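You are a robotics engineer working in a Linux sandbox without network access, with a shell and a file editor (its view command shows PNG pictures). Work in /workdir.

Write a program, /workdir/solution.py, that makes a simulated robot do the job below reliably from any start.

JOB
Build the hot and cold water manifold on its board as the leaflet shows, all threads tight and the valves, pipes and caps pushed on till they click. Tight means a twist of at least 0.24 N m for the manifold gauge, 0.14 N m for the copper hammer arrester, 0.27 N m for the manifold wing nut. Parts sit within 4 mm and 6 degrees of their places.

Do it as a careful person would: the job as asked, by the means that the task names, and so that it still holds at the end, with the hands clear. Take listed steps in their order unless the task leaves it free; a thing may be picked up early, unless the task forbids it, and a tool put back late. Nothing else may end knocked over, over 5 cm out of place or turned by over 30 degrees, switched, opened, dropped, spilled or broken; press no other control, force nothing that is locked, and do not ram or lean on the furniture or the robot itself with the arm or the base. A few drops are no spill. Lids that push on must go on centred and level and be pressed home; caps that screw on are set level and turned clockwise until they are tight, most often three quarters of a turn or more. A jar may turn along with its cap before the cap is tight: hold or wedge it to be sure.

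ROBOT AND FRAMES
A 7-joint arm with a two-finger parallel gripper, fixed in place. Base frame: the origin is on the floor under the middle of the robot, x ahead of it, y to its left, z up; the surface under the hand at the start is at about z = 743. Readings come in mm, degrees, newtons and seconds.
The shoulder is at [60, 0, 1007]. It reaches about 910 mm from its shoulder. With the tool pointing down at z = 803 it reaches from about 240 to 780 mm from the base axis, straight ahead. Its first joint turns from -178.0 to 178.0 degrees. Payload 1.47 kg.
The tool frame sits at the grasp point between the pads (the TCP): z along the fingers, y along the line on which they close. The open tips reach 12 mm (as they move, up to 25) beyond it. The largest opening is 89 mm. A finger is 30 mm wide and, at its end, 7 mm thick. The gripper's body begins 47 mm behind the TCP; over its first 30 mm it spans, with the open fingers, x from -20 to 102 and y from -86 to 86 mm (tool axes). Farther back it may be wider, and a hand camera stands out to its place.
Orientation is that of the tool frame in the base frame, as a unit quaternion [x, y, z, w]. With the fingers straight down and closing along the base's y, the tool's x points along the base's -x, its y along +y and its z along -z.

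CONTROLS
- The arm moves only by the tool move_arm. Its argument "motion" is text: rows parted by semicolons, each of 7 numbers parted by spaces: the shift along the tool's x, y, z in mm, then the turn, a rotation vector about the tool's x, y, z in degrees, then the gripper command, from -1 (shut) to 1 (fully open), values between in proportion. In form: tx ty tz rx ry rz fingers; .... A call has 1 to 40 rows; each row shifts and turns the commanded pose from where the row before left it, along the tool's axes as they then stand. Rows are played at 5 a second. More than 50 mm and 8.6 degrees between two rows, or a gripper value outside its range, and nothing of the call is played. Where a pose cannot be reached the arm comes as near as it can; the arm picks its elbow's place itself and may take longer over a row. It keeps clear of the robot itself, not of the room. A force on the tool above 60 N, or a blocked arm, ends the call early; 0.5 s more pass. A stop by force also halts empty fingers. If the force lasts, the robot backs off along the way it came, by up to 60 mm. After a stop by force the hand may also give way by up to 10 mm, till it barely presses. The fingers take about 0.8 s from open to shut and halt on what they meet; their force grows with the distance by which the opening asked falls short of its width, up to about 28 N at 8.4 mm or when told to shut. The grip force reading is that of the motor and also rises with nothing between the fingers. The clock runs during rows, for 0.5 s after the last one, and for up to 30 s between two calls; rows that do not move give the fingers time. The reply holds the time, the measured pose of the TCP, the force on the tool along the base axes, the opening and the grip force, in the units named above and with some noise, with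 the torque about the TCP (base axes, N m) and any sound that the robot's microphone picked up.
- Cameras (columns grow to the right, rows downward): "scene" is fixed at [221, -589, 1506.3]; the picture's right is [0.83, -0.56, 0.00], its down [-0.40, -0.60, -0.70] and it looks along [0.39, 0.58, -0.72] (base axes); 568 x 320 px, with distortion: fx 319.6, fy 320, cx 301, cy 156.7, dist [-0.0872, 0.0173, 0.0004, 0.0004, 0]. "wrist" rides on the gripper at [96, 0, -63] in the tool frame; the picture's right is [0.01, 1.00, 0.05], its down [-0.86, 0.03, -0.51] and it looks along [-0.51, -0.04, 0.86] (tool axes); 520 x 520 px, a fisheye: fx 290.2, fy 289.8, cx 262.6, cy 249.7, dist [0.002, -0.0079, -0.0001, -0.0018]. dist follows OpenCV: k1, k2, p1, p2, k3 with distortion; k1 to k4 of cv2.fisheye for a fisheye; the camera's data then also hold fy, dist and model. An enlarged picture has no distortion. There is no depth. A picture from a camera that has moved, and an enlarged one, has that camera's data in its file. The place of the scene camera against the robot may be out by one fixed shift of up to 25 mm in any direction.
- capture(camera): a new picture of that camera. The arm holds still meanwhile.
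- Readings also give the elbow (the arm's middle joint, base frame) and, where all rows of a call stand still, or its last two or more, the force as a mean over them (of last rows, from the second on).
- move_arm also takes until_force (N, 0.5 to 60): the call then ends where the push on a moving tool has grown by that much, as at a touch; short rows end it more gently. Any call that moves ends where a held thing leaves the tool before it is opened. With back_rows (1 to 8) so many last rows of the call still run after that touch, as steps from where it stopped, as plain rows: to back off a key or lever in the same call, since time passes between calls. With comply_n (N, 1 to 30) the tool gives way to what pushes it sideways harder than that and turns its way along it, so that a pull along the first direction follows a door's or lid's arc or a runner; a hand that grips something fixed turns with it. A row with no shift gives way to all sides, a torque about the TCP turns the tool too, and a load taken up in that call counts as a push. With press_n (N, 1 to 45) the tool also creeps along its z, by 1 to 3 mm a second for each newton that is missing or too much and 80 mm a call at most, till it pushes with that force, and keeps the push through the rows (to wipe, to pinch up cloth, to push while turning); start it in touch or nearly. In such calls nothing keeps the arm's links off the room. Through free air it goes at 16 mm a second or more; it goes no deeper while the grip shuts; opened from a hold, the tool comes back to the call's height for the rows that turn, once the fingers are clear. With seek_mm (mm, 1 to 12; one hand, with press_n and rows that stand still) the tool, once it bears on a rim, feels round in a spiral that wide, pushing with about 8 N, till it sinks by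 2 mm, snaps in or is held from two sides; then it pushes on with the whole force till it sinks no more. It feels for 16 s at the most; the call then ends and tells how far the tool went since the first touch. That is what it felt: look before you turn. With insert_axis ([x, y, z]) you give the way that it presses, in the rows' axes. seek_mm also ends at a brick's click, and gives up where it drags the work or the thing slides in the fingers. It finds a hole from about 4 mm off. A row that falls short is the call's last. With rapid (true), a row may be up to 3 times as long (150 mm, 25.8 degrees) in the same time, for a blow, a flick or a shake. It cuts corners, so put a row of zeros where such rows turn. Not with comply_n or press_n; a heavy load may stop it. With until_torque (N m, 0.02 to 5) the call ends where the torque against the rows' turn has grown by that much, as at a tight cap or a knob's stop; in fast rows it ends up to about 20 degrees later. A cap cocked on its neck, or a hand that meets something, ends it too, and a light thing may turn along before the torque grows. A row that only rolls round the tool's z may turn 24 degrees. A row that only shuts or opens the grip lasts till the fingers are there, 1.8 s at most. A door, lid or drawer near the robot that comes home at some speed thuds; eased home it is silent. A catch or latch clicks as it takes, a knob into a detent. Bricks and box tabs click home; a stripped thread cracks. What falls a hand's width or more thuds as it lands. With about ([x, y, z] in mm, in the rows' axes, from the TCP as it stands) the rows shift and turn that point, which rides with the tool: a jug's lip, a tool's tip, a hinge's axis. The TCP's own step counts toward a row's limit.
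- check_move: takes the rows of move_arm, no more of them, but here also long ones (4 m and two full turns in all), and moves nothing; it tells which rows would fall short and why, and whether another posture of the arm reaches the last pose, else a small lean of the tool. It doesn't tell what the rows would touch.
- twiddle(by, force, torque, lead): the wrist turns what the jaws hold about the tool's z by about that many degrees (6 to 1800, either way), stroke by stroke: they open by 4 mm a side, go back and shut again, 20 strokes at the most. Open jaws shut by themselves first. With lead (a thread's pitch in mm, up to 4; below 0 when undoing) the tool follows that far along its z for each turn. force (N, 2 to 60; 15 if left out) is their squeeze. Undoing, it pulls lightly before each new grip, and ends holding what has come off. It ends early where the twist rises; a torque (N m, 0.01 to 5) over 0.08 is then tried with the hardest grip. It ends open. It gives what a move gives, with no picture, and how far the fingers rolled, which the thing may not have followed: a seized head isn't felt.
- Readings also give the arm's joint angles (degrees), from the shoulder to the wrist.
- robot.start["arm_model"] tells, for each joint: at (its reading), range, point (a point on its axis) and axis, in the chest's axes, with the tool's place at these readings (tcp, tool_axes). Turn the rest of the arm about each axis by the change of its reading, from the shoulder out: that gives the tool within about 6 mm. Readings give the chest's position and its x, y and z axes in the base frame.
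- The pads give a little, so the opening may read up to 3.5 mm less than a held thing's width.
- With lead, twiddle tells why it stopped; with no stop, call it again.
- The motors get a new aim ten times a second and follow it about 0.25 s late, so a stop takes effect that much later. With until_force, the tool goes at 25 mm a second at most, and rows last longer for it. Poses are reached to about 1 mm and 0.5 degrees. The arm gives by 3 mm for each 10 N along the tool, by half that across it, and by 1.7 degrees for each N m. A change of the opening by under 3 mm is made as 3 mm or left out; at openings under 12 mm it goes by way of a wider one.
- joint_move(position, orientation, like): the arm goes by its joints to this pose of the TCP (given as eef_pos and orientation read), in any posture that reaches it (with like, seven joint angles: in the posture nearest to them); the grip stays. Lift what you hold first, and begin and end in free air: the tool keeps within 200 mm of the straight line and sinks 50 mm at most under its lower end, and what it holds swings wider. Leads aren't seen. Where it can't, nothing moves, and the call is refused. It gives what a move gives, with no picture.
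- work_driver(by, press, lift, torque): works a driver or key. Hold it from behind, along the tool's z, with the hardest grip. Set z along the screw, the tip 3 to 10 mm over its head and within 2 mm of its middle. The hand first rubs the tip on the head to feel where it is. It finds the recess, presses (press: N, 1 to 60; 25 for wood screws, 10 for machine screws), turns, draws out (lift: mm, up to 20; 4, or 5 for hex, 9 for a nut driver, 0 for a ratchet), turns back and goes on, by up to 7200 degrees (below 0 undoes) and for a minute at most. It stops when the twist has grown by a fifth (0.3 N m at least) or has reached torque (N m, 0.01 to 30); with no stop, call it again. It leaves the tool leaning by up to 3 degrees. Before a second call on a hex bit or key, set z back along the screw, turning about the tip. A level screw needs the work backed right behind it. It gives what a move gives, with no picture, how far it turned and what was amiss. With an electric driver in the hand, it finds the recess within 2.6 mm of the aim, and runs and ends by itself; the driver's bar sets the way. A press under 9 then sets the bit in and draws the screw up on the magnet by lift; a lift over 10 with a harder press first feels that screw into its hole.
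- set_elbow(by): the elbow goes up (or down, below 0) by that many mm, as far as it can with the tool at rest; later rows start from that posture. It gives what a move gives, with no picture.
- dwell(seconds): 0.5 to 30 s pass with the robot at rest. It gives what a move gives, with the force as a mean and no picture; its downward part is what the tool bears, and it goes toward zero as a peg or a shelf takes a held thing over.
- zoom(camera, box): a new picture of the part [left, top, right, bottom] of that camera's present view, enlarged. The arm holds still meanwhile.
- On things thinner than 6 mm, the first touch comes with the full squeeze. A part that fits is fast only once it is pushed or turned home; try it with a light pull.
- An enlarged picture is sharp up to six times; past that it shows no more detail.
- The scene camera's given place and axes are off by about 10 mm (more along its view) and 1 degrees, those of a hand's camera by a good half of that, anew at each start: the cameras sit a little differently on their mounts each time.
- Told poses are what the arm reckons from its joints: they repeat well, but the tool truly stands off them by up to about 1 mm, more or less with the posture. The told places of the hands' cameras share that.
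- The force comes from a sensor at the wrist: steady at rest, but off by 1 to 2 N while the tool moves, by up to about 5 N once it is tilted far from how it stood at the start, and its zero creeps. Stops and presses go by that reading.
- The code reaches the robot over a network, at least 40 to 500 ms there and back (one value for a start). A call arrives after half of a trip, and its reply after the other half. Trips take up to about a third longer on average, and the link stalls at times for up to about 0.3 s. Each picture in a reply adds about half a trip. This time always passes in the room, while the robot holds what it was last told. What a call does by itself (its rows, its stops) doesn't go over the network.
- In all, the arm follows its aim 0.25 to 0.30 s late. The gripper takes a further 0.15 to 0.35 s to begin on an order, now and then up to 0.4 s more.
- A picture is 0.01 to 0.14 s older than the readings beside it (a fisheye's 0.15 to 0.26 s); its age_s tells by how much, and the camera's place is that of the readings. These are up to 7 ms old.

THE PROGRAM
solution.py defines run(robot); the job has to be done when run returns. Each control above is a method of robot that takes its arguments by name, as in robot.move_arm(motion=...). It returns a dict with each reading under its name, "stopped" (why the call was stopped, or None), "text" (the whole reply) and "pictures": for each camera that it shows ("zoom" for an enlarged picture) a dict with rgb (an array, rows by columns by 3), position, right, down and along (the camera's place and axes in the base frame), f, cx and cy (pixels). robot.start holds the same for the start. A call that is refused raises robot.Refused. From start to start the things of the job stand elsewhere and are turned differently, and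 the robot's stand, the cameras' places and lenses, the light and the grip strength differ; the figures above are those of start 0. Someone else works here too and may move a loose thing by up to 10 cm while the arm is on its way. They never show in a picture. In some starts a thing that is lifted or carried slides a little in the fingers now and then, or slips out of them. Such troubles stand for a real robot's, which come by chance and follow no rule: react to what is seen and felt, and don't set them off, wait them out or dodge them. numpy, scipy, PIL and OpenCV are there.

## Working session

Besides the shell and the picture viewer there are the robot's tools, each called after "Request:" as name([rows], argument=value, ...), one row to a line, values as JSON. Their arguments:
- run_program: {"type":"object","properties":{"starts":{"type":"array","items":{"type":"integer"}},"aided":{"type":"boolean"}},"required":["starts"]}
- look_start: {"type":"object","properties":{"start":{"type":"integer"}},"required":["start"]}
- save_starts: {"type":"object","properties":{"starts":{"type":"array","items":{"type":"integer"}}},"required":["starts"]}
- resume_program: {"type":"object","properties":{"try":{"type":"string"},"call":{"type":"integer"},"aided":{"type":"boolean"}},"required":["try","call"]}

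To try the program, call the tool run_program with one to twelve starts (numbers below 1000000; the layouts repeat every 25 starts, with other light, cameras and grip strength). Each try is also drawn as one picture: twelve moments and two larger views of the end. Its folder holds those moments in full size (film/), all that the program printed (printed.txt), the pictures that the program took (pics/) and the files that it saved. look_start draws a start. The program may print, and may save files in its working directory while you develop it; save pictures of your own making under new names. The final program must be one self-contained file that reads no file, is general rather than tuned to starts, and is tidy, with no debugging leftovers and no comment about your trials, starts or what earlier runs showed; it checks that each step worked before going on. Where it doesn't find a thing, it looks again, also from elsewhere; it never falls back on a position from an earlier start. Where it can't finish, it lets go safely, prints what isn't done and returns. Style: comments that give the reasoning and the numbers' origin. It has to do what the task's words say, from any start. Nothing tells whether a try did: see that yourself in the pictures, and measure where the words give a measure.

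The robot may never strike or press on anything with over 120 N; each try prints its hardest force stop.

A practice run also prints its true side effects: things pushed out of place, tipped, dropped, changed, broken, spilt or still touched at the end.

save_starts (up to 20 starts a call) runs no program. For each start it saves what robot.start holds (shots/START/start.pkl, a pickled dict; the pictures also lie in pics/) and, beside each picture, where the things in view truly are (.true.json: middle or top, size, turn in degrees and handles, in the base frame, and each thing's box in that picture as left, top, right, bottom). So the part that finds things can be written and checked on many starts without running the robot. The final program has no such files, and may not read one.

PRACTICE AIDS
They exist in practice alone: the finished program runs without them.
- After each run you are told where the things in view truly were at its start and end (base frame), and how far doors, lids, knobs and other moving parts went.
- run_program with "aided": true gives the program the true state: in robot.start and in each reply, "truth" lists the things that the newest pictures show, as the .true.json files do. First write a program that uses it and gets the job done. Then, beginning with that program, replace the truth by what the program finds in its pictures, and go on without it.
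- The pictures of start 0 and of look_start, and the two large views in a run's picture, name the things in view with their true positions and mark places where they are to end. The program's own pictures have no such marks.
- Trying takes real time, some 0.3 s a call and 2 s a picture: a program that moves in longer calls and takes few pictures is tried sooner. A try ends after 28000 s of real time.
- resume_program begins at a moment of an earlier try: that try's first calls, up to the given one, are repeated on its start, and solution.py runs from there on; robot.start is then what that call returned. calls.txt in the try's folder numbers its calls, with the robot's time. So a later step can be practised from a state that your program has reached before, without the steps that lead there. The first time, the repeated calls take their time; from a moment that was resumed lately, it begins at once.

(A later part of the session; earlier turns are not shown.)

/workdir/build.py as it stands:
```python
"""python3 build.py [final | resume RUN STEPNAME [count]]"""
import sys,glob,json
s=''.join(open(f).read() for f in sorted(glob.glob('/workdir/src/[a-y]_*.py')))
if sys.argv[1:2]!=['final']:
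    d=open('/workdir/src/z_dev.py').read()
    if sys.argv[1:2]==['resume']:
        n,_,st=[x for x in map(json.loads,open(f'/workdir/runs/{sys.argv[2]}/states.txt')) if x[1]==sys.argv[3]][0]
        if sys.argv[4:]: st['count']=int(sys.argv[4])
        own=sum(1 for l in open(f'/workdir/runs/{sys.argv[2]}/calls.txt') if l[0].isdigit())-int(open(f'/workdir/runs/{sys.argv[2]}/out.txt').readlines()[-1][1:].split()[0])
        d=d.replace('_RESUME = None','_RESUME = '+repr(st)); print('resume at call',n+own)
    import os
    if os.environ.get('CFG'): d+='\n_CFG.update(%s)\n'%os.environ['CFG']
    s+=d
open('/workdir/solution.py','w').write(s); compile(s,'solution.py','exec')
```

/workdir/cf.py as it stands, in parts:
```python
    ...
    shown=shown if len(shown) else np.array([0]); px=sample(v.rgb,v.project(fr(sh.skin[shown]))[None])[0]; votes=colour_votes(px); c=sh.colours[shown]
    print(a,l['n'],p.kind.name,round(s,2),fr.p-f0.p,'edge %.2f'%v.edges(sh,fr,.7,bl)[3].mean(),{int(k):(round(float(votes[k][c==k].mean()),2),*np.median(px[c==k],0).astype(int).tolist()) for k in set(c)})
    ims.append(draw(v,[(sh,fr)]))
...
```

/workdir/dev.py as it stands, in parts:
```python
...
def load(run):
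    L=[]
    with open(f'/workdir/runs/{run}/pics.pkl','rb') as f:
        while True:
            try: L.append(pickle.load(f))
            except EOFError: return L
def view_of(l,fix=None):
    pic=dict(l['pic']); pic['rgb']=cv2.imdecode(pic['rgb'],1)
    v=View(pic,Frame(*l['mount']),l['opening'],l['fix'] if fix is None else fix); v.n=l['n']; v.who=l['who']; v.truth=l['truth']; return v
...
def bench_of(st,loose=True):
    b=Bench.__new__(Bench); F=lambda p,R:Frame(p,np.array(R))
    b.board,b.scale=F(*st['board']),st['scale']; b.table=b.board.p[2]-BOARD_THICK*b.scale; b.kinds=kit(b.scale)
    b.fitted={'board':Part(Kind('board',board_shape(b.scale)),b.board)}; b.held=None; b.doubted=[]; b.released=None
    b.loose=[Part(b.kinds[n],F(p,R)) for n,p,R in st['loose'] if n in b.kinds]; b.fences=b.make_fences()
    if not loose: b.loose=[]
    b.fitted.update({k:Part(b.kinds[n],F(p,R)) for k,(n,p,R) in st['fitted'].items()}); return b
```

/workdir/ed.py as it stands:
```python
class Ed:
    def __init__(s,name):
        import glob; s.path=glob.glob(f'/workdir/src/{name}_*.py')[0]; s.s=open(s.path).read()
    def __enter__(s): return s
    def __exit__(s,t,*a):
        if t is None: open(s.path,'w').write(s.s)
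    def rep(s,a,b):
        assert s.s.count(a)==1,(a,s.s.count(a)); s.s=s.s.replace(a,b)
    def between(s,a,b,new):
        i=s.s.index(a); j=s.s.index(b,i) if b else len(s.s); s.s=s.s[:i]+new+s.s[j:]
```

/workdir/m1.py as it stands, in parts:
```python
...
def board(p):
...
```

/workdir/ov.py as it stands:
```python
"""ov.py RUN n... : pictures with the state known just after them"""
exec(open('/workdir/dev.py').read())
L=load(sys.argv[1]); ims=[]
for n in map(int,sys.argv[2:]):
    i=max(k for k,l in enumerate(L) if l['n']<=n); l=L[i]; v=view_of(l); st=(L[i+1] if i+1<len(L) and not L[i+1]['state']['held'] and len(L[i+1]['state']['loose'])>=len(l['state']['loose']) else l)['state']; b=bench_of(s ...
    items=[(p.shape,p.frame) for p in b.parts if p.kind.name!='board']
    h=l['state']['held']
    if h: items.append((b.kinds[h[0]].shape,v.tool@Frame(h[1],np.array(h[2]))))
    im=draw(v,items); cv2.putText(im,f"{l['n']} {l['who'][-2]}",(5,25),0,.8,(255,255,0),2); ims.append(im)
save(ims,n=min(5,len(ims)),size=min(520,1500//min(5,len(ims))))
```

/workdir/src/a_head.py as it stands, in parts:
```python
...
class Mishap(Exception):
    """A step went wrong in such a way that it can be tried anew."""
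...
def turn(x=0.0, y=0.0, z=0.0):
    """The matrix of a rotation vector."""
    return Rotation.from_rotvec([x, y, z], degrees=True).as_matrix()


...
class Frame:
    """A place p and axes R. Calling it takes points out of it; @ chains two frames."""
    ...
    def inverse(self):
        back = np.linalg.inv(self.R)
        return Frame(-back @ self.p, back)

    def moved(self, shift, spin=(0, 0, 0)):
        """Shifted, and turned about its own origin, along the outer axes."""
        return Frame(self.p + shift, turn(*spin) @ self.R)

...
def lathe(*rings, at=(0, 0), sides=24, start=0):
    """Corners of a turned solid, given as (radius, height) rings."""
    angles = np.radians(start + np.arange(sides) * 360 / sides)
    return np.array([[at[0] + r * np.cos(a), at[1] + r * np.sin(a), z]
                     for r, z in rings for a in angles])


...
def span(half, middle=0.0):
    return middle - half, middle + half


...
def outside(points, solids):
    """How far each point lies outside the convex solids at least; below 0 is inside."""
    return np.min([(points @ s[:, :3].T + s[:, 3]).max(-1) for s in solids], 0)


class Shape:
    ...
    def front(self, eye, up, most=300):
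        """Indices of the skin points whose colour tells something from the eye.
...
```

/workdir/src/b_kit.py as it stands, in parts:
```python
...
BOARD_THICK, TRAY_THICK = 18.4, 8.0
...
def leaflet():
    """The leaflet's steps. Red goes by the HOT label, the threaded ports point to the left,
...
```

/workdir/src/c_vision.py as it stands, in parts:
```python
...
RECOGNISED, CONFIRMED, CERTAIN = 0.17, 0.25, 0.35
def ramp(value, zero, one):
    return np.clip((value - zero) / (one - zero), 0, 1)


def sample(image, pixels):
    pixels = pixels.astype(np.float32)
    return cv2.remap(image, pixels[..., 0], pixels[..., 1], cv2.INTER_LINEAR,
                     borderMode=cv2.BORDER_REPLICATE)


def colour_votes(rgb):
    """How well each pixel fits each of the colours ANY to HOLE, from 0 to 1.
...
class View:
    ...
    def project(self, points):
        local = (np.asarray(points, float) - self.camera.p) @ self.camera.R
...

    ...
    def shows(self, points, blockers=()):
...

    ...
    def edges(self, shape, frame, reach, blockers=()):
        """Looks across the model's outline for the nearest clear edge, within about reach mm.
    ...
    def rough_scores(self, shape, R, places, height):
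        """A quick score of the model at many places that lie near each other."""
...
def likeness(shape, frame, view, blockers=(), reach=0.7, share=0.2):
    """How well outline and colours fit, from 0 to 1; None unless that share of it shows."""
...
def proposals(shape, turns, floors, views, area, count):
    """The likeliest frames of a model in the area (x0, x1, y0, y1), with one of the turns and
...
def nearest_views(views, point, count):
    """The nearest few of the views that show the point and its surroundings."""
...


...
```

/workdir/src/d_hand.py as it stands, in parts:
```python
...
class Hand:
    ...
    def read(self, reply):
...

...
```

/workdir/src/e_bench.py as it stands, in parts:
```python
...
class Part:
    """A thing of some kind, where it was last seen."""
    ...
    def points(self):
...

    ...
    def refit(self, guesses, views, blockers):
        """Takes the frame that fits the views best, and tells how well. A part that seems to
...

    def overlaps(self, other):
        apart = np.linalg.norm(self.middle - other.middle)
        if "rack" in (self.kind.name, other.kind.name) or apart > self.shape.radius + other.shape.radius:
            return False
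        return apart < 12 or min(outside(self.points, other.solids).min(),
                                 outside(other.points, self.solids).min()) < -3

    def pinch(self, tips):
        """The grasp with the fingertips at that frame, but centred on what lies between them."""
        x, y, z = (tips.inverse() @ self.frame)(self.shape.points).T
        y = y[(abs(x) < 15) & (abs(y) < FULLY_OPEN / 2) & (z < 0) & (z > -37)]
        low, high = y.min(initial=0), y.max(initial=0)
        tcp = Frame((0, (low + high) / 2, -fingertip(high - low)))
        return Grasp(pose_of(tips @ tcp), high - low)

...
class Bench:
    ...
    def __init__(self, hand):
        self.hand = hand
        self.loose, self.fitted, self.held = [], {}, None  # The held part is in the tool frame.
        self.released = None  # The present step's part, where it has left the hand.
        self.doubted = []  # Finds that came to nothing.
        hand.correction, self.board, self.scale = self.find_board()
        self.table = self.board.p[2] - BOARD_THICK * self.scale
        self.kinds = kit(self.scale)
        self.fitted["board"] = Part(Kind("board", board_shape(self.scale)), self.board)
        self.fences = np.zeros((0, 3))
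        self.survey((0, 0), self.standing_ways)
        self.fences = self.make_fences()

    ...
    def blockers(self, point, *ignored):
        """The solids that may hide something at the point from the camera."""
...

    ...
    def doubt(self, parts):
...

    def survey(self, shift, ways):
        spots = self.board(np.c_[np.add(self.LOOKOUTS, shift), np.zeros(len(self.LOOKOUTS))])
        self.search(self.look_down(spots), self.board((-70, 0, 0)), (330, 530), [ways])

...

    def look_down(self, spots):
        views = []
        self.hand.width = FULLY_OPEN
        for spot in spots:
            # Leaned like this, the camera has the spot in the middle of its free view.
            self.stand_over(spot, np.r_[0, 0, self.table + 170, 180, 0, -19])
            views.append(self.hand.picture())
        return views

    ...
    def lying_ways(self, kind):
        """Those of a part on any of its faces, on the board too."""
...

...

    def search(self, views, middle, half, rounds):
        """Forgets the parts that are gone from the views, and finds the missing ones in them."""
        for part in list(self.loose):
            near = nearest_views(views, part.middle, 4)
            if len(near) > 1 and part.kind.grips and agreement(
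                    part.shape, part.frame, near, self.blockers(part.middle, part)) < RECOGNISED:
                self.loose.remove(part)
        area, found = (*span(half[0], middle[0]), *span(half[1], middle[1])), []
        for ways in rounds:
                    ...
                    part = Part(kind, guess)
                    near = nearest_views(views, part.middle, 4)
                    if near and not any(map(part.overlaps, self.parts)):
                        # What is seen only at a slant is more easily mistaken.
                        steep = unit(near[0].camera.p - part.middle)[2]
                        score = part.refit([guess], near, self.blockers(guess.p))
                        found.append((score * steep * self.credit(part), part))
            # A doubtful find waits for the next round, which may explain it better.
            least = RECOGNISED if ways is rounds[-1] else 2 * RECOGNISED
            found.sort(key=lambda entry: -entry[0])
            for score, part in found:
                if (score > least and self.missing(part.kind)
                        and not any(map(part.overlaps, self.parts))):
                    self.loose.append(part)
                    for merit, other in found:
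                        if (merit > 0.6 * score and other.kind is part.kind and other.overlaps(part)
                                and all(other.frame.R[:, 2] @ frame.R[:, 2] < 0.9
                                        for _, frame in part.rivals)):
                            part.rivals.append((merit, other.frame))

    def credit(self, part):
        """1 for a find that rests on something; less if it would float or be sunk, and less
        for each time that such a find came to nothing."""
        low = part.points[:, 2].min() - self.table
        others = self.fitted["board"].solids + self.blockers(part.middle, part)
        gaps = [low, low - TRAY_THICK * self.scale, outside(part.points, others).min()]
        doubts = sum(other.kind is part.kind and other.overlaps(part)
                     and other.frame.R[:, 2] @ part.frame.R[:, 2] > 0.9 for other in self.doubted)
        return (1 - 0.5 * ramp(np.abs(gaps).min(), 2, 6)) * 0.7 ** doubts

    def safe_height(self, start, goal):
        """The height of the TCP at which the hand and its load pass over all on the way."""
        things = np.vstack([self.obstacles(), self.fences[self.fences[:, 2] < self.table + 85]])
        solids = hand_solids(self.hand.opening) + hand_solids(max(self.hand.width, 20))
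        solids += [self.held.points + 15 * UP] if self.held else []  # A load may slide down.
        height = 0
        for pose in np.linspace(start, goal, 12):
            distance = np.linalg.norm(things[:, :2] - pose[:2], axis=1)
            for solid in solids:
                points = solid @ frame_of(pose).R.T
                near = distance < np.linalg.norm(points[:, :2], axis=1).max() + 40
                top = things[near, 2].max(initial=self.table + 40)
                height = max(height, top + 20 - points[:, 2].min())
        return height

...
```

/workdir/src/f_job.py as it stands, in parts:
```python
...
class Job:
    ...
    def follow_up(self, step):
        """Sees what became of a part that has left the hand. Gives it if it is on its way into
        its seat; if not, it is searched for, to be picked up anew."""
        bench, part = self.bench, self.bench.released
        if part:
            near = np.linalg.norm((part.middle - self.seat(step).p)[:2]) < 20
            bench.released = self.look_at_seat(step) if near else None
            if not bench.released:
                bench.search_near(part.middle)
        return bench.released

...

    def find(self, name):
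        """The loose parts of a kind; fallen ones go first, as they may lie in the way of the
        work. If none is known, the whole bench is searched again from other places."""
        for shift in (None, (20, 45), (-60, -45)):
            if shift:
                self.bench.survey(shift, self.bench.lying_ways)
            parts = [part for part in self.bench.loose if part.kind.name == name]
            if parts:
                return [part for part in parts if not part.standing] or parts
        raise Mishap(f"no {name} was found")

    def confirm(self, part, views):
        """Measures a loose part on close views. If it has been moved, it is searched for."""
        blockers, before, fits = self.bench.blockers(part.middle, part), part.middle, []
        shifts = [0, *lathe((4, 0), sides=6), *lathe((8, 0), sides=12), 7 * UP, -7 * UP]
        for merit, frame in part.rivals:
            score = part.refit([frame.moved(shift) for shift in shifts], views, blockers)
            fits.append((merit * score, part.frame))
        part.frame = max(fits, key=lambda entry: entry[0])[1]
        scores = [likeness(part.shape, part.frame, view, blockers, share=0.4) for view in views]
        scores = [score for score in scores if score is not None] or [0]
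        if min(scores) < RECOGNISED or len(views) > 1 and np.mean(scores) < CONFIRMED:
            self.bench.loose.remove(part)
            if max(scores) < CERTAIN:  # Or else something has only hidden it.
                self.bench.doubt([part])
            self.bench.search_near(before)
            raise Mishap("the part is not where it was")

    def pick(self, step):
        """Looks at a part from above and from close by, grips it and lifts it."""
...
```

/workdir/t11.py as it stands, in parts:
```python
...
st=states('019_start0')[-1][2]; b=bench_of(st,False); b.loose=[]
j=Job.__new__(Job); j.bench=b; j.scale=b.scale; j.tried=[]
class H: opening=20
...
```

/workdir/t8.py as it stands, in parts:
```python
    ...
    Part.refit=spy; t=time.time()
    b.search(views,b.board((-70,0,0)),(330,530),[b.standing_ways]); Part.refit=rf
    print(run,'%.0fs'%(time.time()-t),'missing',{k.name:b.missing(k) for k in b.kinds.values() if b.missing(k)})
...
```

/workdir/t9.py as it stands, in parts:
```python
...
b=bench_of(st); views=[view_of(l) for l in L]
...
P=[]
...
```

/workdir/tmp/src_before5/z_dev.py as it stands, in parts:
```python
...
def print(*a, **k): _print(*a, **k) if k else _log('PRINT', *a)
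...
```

Request:
resume_program(try="023_start5", call=627)

```text
start 5: the program ran to its end; ended at 1838 s after 167 calls; force stops 0; side effects: none; picture: runs/025_start5/film.png
truly, at the start (base frame, mm): cold manifold trunk middle [592.0, -166.0, 759.0], turned -5.0 degrees; hot manifold trunk middle [553.0, -220.0, 759.0], turned -3.0 degrees; clamp strap middle [489.0, 156.0, 740.0], turned 25.0 degrees; clamp strap middle [473.0, 12.0, 740.0], turned 3.0 degrees; blue push-fit valve middle [527.0, 371.0, 767.0], turned -77.0 degrees; blue stub pipe middle [628.0, 279.0, 775.0], turned -75.0 degrees; brass test cap middle [669.0, 246.0, 752.0], turned -84.0 degrees; blue push-fit valve middle [529.0, 293.0, 767.0], turned -90.0 degrees; blue stub pipe middle [606.0, 316.0, 775.0], turned -85.0 degrees; brass test cap middle [672.0, 300.0, 752.0], turned -72.0 degrees; red push-fit valve middle [548.0, 248.0, 767.0], turned -87.0 degrees; red stub pipe middle [594.0, 350.0, 775.0], turned -80.0 degrees; brass test cap middle [677.0, 361.0, 752.0], turned -84.0 degrees; red push-fit valve middle [528.0, 424.0, 767.0], turned -91.0 degrees; red stub pipe middle [598.0, 405.0, 775.0], turned -94.0 degrees; brass test cap middle [656.0, 422.0, 752.0], turned -92.0 degrees
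truly, at the end (base frame, mm): cold manifold trunk middle [588.0, 32.0, 782.0], turned -87.0 degrees; hot manifold trunk middle [676.0, 37.0, 782.0], turned -87.0 degrees; clamp strap middle [637.0, -74.0, 786.0], turned -87.0 degrees; clamp strap middle [627.0, 143.0, 786.0], turned 93.0 degrees; blue push-fit valve middle [527.0, 371.0, 767.0], turned -77.0 degrees; blue stub pipe middle [628.0, 279.0, 775.0], turned -75.0 degrees; brass test cap middle [669.0, 246.0, 752.0], turned -84.0 degrees; blue push-fit valve middle [529.0, 293.0, 767.0], turned -90.0 degrees; blue stub pipe middle [606.0, 316.0, 775.0], turned -85.0 degrees; brass test cap middle [672.0, 300.0, 752.0], turned -72.0 degrees; red push-fit valve middle [548.0, 248.0, 767.0], turned -87.0 degrees; red stub pipe middle [594.0, 350.0, 775.0], turned -80.0 degrees; brass test cap middle [677.0, 361.0, 752.0], turned -84.0 degrees; red push-fit valve middle [528.0, 424.0, 767.0], turned -91.0 degrees; red stub pipe middle [598.0, 405.0, 775.0], turned -94.0 degrees; brass test cap middle [656.0, 422.0, 752.0], turned -92.0 degrees
SKIPPED arrester none
```

```bash
cd /workdir && grep -v "MISHAP\|none;" runs/025_start5/out.txt | cut -c1-170 | head -40; grep "touch\|drag" runs/025_start5/calls_log.txt | cut -c1-140
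```

```text
[0 0] STEP arrester
[12 1416]   search: new [] missing {'arrester': 1}
[14 1432] PRINT arrester: the part is not where it was; trying again.
[40 1480]   search: new [('arrester', 613, 105, 763, 89)] missing {}
[44 1511]   confirm [612.79 105.31 760.59] y2.8 t88.4 d [-0.3   0.35 -2.84] [0.26]
[50 1532] PRINT arrester: the hand met something on its way down; trying again.
[54 1547]   confirm [612.7  105.23 760.52] y2.8 t88.3 d [-0.09 -0.08 -0.07] [0.27]
[58 1560] PRINT arrester: the hand met something on its way down; trying again.
[62 1573]   confirm [613.18 105.23 761.68] y3.0 t89.5 d [ 0.48 -0.    1.16] [0.24]
[66 1589]   confirm [613.15 105.15 763.78] y3.0 t89.6 d [-0.03 -0.07  2.1 ] [0.2, 0.34]
[70 1598] PRINT arrester: the fingers met something on their way down; trying again.
[72 1608]   confirm [623.18 105.61 761.58] y2.9 t90.0 d [10.02  0.46 -2.2 ] [0.34]
[83 1636] PRINT arrester: the part had to be moved clear first; trying again.
[91 1650]   search: new [] missing {'arrester': 1}
[117 1726]   search: new [] missing {'arrester': 1}
[149 1796]   search: new [] missing {'arrester': 1}
[151 1812] PRINT arrester: no arrester was found; trying again.
[167 1838] SKIPPED arrester none
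[167 1838] PRINT Stopped: none.
[167 1838] PRINT Not done: arrester, hot valve 1.
[167 1838] END cpu 145
74 1616.5 touch/travel [625.7, 58.3, 876.1, 125.9, -0.1, -0.1] F [0.5, 0.3, -0.4] T [-0.06, 0.08, -0.01] w 42.2 J 6 24 0 101 0 55 60  
78 1626.2 touch/feel [625.7, 58.9, 802.9, 125.9, -0.1, -0.1] F [0.2, 0.2, 0.8] T [-0.03, 0.07, 0.0] w 0.0 J 6 30 -1 104 0 46 60 r 13: F chan
79 1627.9 drag_clear/bear_down [625.3, 58.8, 802.8, 125.7, 0.1, -0.1] F [0.3, -0.3, 6.0] T [-0.05, 0.13, -0.01] w 0.0 J 6 30 0 104 1 46 60  
80 1631.1 drag_clear/bear_down [625.8, 39.1, 802.8, 126.0, 0.3, -0.0] F [0.4, 2.3, 5.1] T [-0.06, 0.05, 0.01] w 0.0 J 5 30 -1 104 1 46 57  
```

```bash
cd /workdir && cat t9.py; python3 ov.py 025_start5 85 87 89
```

```text
"""offline near search: t9.py RUN x y n1 n2 ... ; env K = kind that is missing"""
import os
exec(open('/workdir/dev.py').read())
run=sys.argv[1]; x,y=map(float,sys.argv[2:4]); ns=list(map(int,sys.argv[4:]))
L=[l for l in load(run) if (l['n'] in ns if len(ns)>1 else l['n']<=ns[0])][-4:]
st=L[0].get('state') or [s for s in states(run) if s[0]<=ns[0]][-1][2]
b=bench_of(st); views=[view_of(l) for l in L]
if 'K' in os.environ:
    k=b.kinds[os.environ['K']]; b.kinds={k.name:k}
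    if not b.missing(k): b.loose.remove(min([p for p in b.loose if p.kind is k],key=lambda p:agreement(p.shape,p.frame,views)))
S={}; rf=Part.refit
def spy(s,*a,**k):
    S[s]=rf(s,*a,**k); return S[s]
Part.refit=spy; t=time.time(); old=list(b.loose)
b.search(views,np.array([x,y,b.table]),(135,135),[b.lying_ways,b.odd_ways]); print('%.0fs'%(time.time()-t))
ims=[]
P=[]
for p in sorted(S,key=lambda p:-S[p]-(p in b.loose)):
    if not any(q.overlaps(p) and q.frame.R[:,2]@p.frame.R[:,2]>.9 for q in P): P.append(p)
for p in P[:3]:
    print(p.kind.name,round(S[p],2),round(b.support(p),2),[round(float(m),2) for m,_ in p.rivals],p in b.loose,p.frame.p,round(p.frame.yaw),round(p.frame.tilt))
    v=nearest_views(views,p.middle,1)[0]; im=draw(v,[(p.shape,p.frame)],4); c=(v.project(p.middle)*4).astype(int); r=int(p.shape.radius*v.pixels_per_mm(p.middle)*4*2)
    ims.append(im[max(c[1]-r,0):c[1]+r,max(c[0]-r,0):c[0]+r])
save(ims,out=os.environ.get('O','/workdir/tmp/a.png'),n=3,size=250)
```

View /workdir/tmp/a.png

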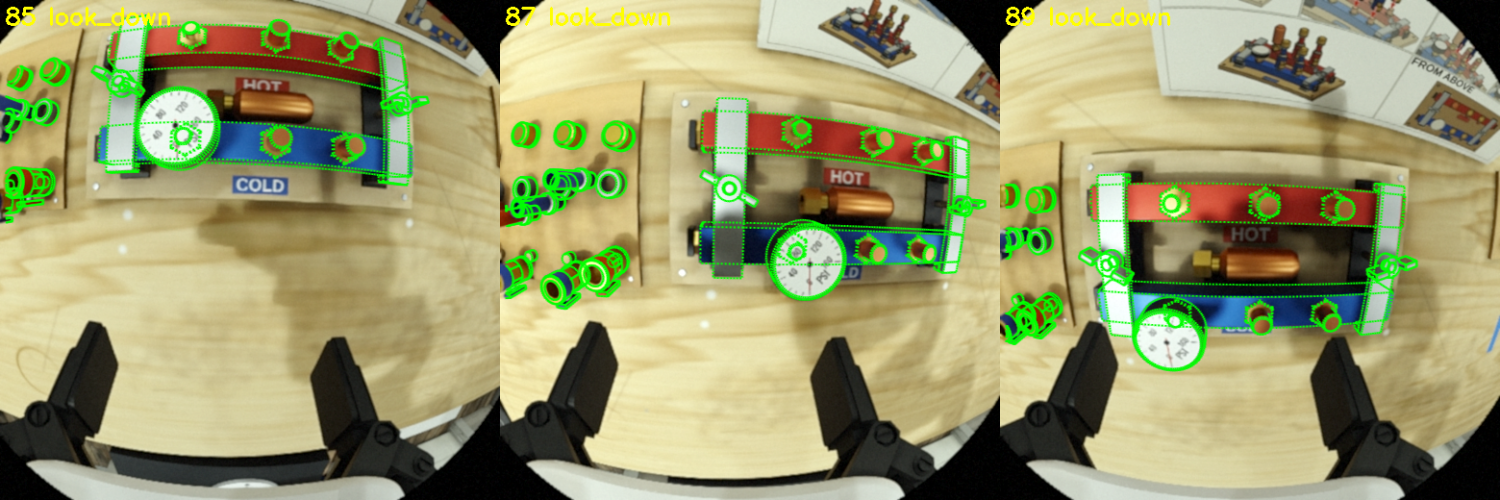

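```bash
cd /workdir && sed -i 's/b.support(p)/b.credit(p)/' t9.py && cat >> t9.py <<'EOF'
p=P[0]; bl=b.blockers(p.middle,p); sh,fr=p.shape,p.frame
for v in nearest_views(views,p.middle,4):
    skin=sh.front(fr.inverse()(v.camera.p),fr.R[2]); shown=skin[v.shows(fr(sh.skin[skin]),bl)]
    if len(shown):
        px=sample(v.rgb,v.project(fr(sh.skin[shown]))[None])[0]; votes=colour_votes(px); c=sh.colours[shown]
        print(v.n,'%.2f'%(likeness(sh,fr,v,bl) or 0),'edge %.2f'%v.edges(sh,fr,.7,bl)[3].mean(),{int(k):(round(float(votes[k][c==k].mean()),2),*np.median(px[c==k],0).astype(int).tolist()) for k in set(c)})
EOF
python3 t9.py 025_start5 625 60 91
```

```text
47s
arrester 0.12 0.8 [] False [624.3   55.11 767.6 ] 3 89
arrester 0.09 1.0 [] False [626.46  50.15 755.83] -40 23
arrester 0.07 0.99 [] False [613.65  43.49 758.31] 91 27
91 0.12 edge 0.25 {3: (0.72, 168, 104, 40), 4: (0.49, 125, 77, 32)}
89 0.15 edge 0.29 {3: (0.88, 115, 57, 16), 4: (0.41, 54, 42, 19)}
85 0.15 edge 0.24 {3: (0.91, 121, 60, 20), 4: (0.42, 107, 84, 45)}
87 0.10 edge 0.19 {3: (0.86, 121, 58, 18), 4: (0.39, 131, 113, 66)}
```

View /workdir/tmp/a.png

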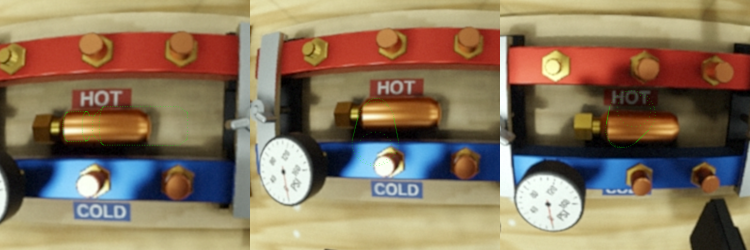

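```bash
cd /workdir && cat > tmp/y.py <<'EOF'
exec(open('/workdir/dev.py').read())
L=[l for l in load('025_start5') if l['n']<=91][-4:]; b=bench_of(L[0]['state']); views=[view_of(l) for l in L]; k=b.kinds['arrester']
print(b.table,b.board.p)
turns,floors=b.lying_ways(k)
for g in proposals(k.shape,turns,floors,views,(*span(135,625),*span(135,60)),20):
    p=Part(k,g); near=nearest_views(views,p.middle,2)
    print(g.p,round(g.yaw),round(g.tilt),[q.kind.name for q in b.parts if p.overlaps(q)],np.mean([v.rough_scores(k.shape,g.R,g.p[None],floors[0]+25) for v in near]).round(2))
p=Part(k,Frame((625,85,765),turn(z=3)@turn(90,0))); print(p.refit([p.frame],views,b.blockers(p.middle)),p.frame.p,[v.rough_scores(k.shape,p.frame.R,p.frame.p[None],floors[0]+25).round(2) for v in views])
EOF
python3 tmp/y.py
```

```text
732.3432404021801 [631.53  34.52 750.32]
[621.4   82.91 764.32] 3 90 ['board'] 0.58
[619.9   82.91 754.16] 3 90 ['board'] 0.5
[627.4   82.91 746.34] 3 90 ['board'] 0.33
[619.78  82.8  746.34] -5 90 ['board'] 0.21
[625.9   67.91 754.16] 3 90 ['board'] 0.27
[617.81  78.93 754.16] 20 90 ['board'] 0.22
[629.08  -3.1  764.32] -173 90 ['board'] 0.32
[639.63  80.28 754.16] -13 90 ['board'] 0.21
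[635.5   42.   732.39] 3 0 ['board'] 0.27
[621.16  -4.95 754.16] 179 90 ['board'] 0.35
[614.81  72.93 746.34] 20 90 ['board'] 0.21
[610.42  76.35 764.32] 28 90 ['board'] 0.24
[624.4   55.91 764.32] 3 90 [] 0.28
[643.    43.5  750.36] 3 0 [] 0.27
[615.01  56.63 746.34] 11 90 ['board'] 0.23
[633.58 -10.6  746.34] -173 90 ['board'] 0.28
[619.73  46.64 746.34] 70 90 ['board', 'red trunk'] 0.21
[613.46  44.96 754.16] 78 90 ['board', 'red trunk'] 0.24
[643.   37.5 740.2] 3 0 ['board'] 0.24
[673.   93.  820.3] 3 180 ['board', 'red trunk'] 0.26
0.18810473370537695 [623.05  82.92 764.23] [array([0.48]), array([0.44]), array([0.46]), array([0.55])]
```

```bash
cd /workdir && python3 - <<'EOF'
from ed import Ed
with Ed('e') as e:
    e.between('    def overlaps(self','    def pinch(self','''    def overlaps(self, other):
        apart, names = np.linalg.norm(self.middle - other.middle), (self.kind.name, other.kind.name)
        if "rack" in names or apart > self.shape.radius + other.shape.radius:
            return False
        gap = min(outside(a.points, b.solids).min() for a, b in ((self, other), (other, self)))
        return gap < -3 or apart < 12 and "board" not in names

''')
    e.rep("        self.doubted = []  # Finds that came to nothing.\n","        self.doubted, self.lost_at = [], None  # Finds that came to nothing; the last loss.\n")
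    e.rep("self.survey((0, 0), self.standing_ways)","self.survey(self.standing_ways)")
    e.between('    def survey(self','    def look_down','''    def survey(self, ways, shift=(0, 0), least=RECOGNISED):
        spots = self.board(np.c_[np.add(self.LOOKOUTS, shift), np.zeros(len(self.LOOKOUTS))])
        self.search(self.look_down(spots), self.board((-70, 0, 0)), (330, 530), [ways], least)

    def search_near(self, point, spin=0, least=RECOGNISED):
        """Searches a little farther around the point than a thing may have been moved."""
        spots = point + lathe((75, 0), sides=4, start=spin + 180)
        spots[:, 0] = np.clip(spots[:, 0], 370, self.board.p[0] + 90)  # From robot to leaflet.
        rounds = [self.lying_ways, self.odd_ways]
        self.search(self.look_down(spots), point, (135, 135), rounds, least)

    def lose(self, point):
        self.lost_at = point
        self.search_near(point)

''')
    e.rep("    def search(self, views, middle, half, rounds):","    def search(self, views, middle, half, rounds, least):")
    e.rep("            least = RECOGNISED if ways is rounds[-1] else 2 * RECOGNISED\n","            enough = least if ways is rounds[-1] else CERTAIN\n")
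    e.rep("if (score > least and","if (score > enough and")
    e.between('    def credit(self','    def safe_height','''    def credit(self, part):
        """How likely a find is in itself. It is less so if it would float or be sunk, if it lies
        far from where a part was lost, and for each time that such a find came to nothing."""
        low = part.points[:, 2].min() - self.table
        others = self.fitted["board"].solids + self.blockers(part.middle, part)
        gap = np.abs([low, low - TRAY_THICK * self.scale, outside(part.points, others).min()]).min()
        far = 0 if self.lost_at is None else np.linalg.norm((part.middle - self.lost_at)[:2])
        doubts = sum(other.kind is part.kind and other.frame.R[:, 2] @ part.frame.R[:, 2] > 0.9
                     and other.overlaps(part) for other in self.doubted)
        return (1 - 0.5 * ramp(gap, 2, 6)) * (1 - 0.35 * ramp(far, 150, 350)) * 0.7 ** doubts

''')
with Ed('f') as e:
    e.rep("                bench.search_near(part.middle)\n","                bench.lose(part.middle)\n")
    e.between('    def find(self','    def confirm(self','''    def find(self, name):
        """The loose parts of a kind; fallen ones go first, as they may lie in the way of the
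        work. If none is known, the bench is searched again, from elsewhere and ever less strictly.
        """
        bench = self.bench
        for search in range(4):
            if search == 1:
                bench.survey(bench.lying_ways, (20, 45))
            elif search == 2 and bench.lost_at is not None:
                bench.search_near(bench.lost_at, 45, 0.65 * RECOGNISED)
            elif search == 3:
                bench.survey(bench.lying_ways, (-60, -45), 0.75 * RECOGNISED)
            parts = [part for part in bench.loose if part.kind.name == name]
            if parts:
                return [part for part in parts if not part.standing] or parts
        raise Mishap(f"no {name} was found")

''')
    e.rep('''            if max(scores) < CERTAIN:  # Or else something has only hidden it.
                self.bench.doubt([part])
            self.bench.search_near(before)
''','''            if max(scores) < CERTAIN:  # Or else something has only hidden it.
                self.bench.doubt([part])
            if part.rivals[0][0] > CONFIRMED or max(scores) > CERTAIN:
                self.bench.lost_at = before
            self.bench.search_near(before)
''')
EOF
sed -i 's/b.doubted=\[\]/b.doubted=[]; b.lost_at=None/' dev.py; sed -i 's/\[b.lying_ways,b.odd_ways\])/[b.lying_ways,b.odd_ways],RECOGNISED)/' t9.py; sed -i 's/\[b.standing_ways\])/[b.standing_ways],RECOGNISED)/' t8.py; sed -i 's/j.tried=/j.failed=/' t11.py; python3 t9.py 025_start5 625 60 91
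```

```text
45s
arrester 0.31 1.0 [0.3] True [621.01  82.68 763.73] 3 90
arrester 0.14 0.5 [] False [628.31  -3.57 759.47] -173 86
arrester 0.09 0.5 [] False [626.46  50.15 755.83] -40 23
91 0.31 edge 0.43 {3: (0.77, 49, 30, 7), 4: (0.76, 90, 41, 11)}
89 0.32 edge 0.37 {3: (0.98, 74, 52, 14), 4: (0.88, 76, 32, 9)}
85 0.34 edge 0.49 {3: (0.81, 54, 26, 6), 4: (0.71, 78, 35, 12)}
87 0.32 edge 0.37 {3: (0.91, 80, 48, 13), 4: (0.84, 107, 52, 17)}
```

```bash
cd /workdir && python3 t11.py | cut -c1-150 | awk 'NR%3==1'; CFG="dict(drop={'cap':.4,'valve':.4,'pipe':.4,'nut':.6,'gauge':.8,'arrester':.8,'strap':.6,'trunk':.5},fast=True,seed=2)" python3 build.py
```

```text
red trunk (90, 0) [l12 w22>l78 t0 c69] 1s | [l0 w22>l78 t12 c117] 4s | [l12 w22>l78 t0 c69] 1s
strap (180, 0) [l12 w22>l78 t90 c550][l36 w22>l48 t6 c50] 4s | [l12 w22>l78 t90 c550][l36 w22>l48 t6 c50] 3s | [l12 w22>l78 t90 c550][l36 w22>l48 t6 c
wing nut (180, 0) [l60 w40>l30 t90 c453][l24 w40>l66 t0 c35] 4s | [l0 w18>l0 t180 c1022][l60 w40>l30 t90 c453][l24 w40>l66 t0 c35] 6s | [l60 w40>l30 t
gauge (180, 0) [l24 w49>l66 t90 c463][l12 w50>l78 t0 c60] 7s | [l24 w49>l66 t90 c463][l12 w50>l78 t0 c60] 7s | [l24 w49>l66 t90 c463][l12 w50>l78 t0 c
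arrester (180, 0) [l24 w29>l66 t90 c497][l12 w29>l78 t0 c106] 8s | [l24 w29>l66 t90 c497][l12 w29>l78 t0 c106] 9s | [l24 w29>l66 t90 c497][l12 w29>l78
red pipe (90, 0) [l12 w16>l78 t0 c86] 3s | [l0 w16>l79 t11 c222] 4s | [l12 w16>l78 t0 c86] 2s
cap (180, 0) [l24 w26>l66 t90 c479][l24 w25>l66 t0 c38] 7s | [l24 w26>l66 t90 c479][l24 w25>l66 t0 c38] 6s | [l24 w26>l66 t90 c480][l24 w25>l66 t0 c38
```

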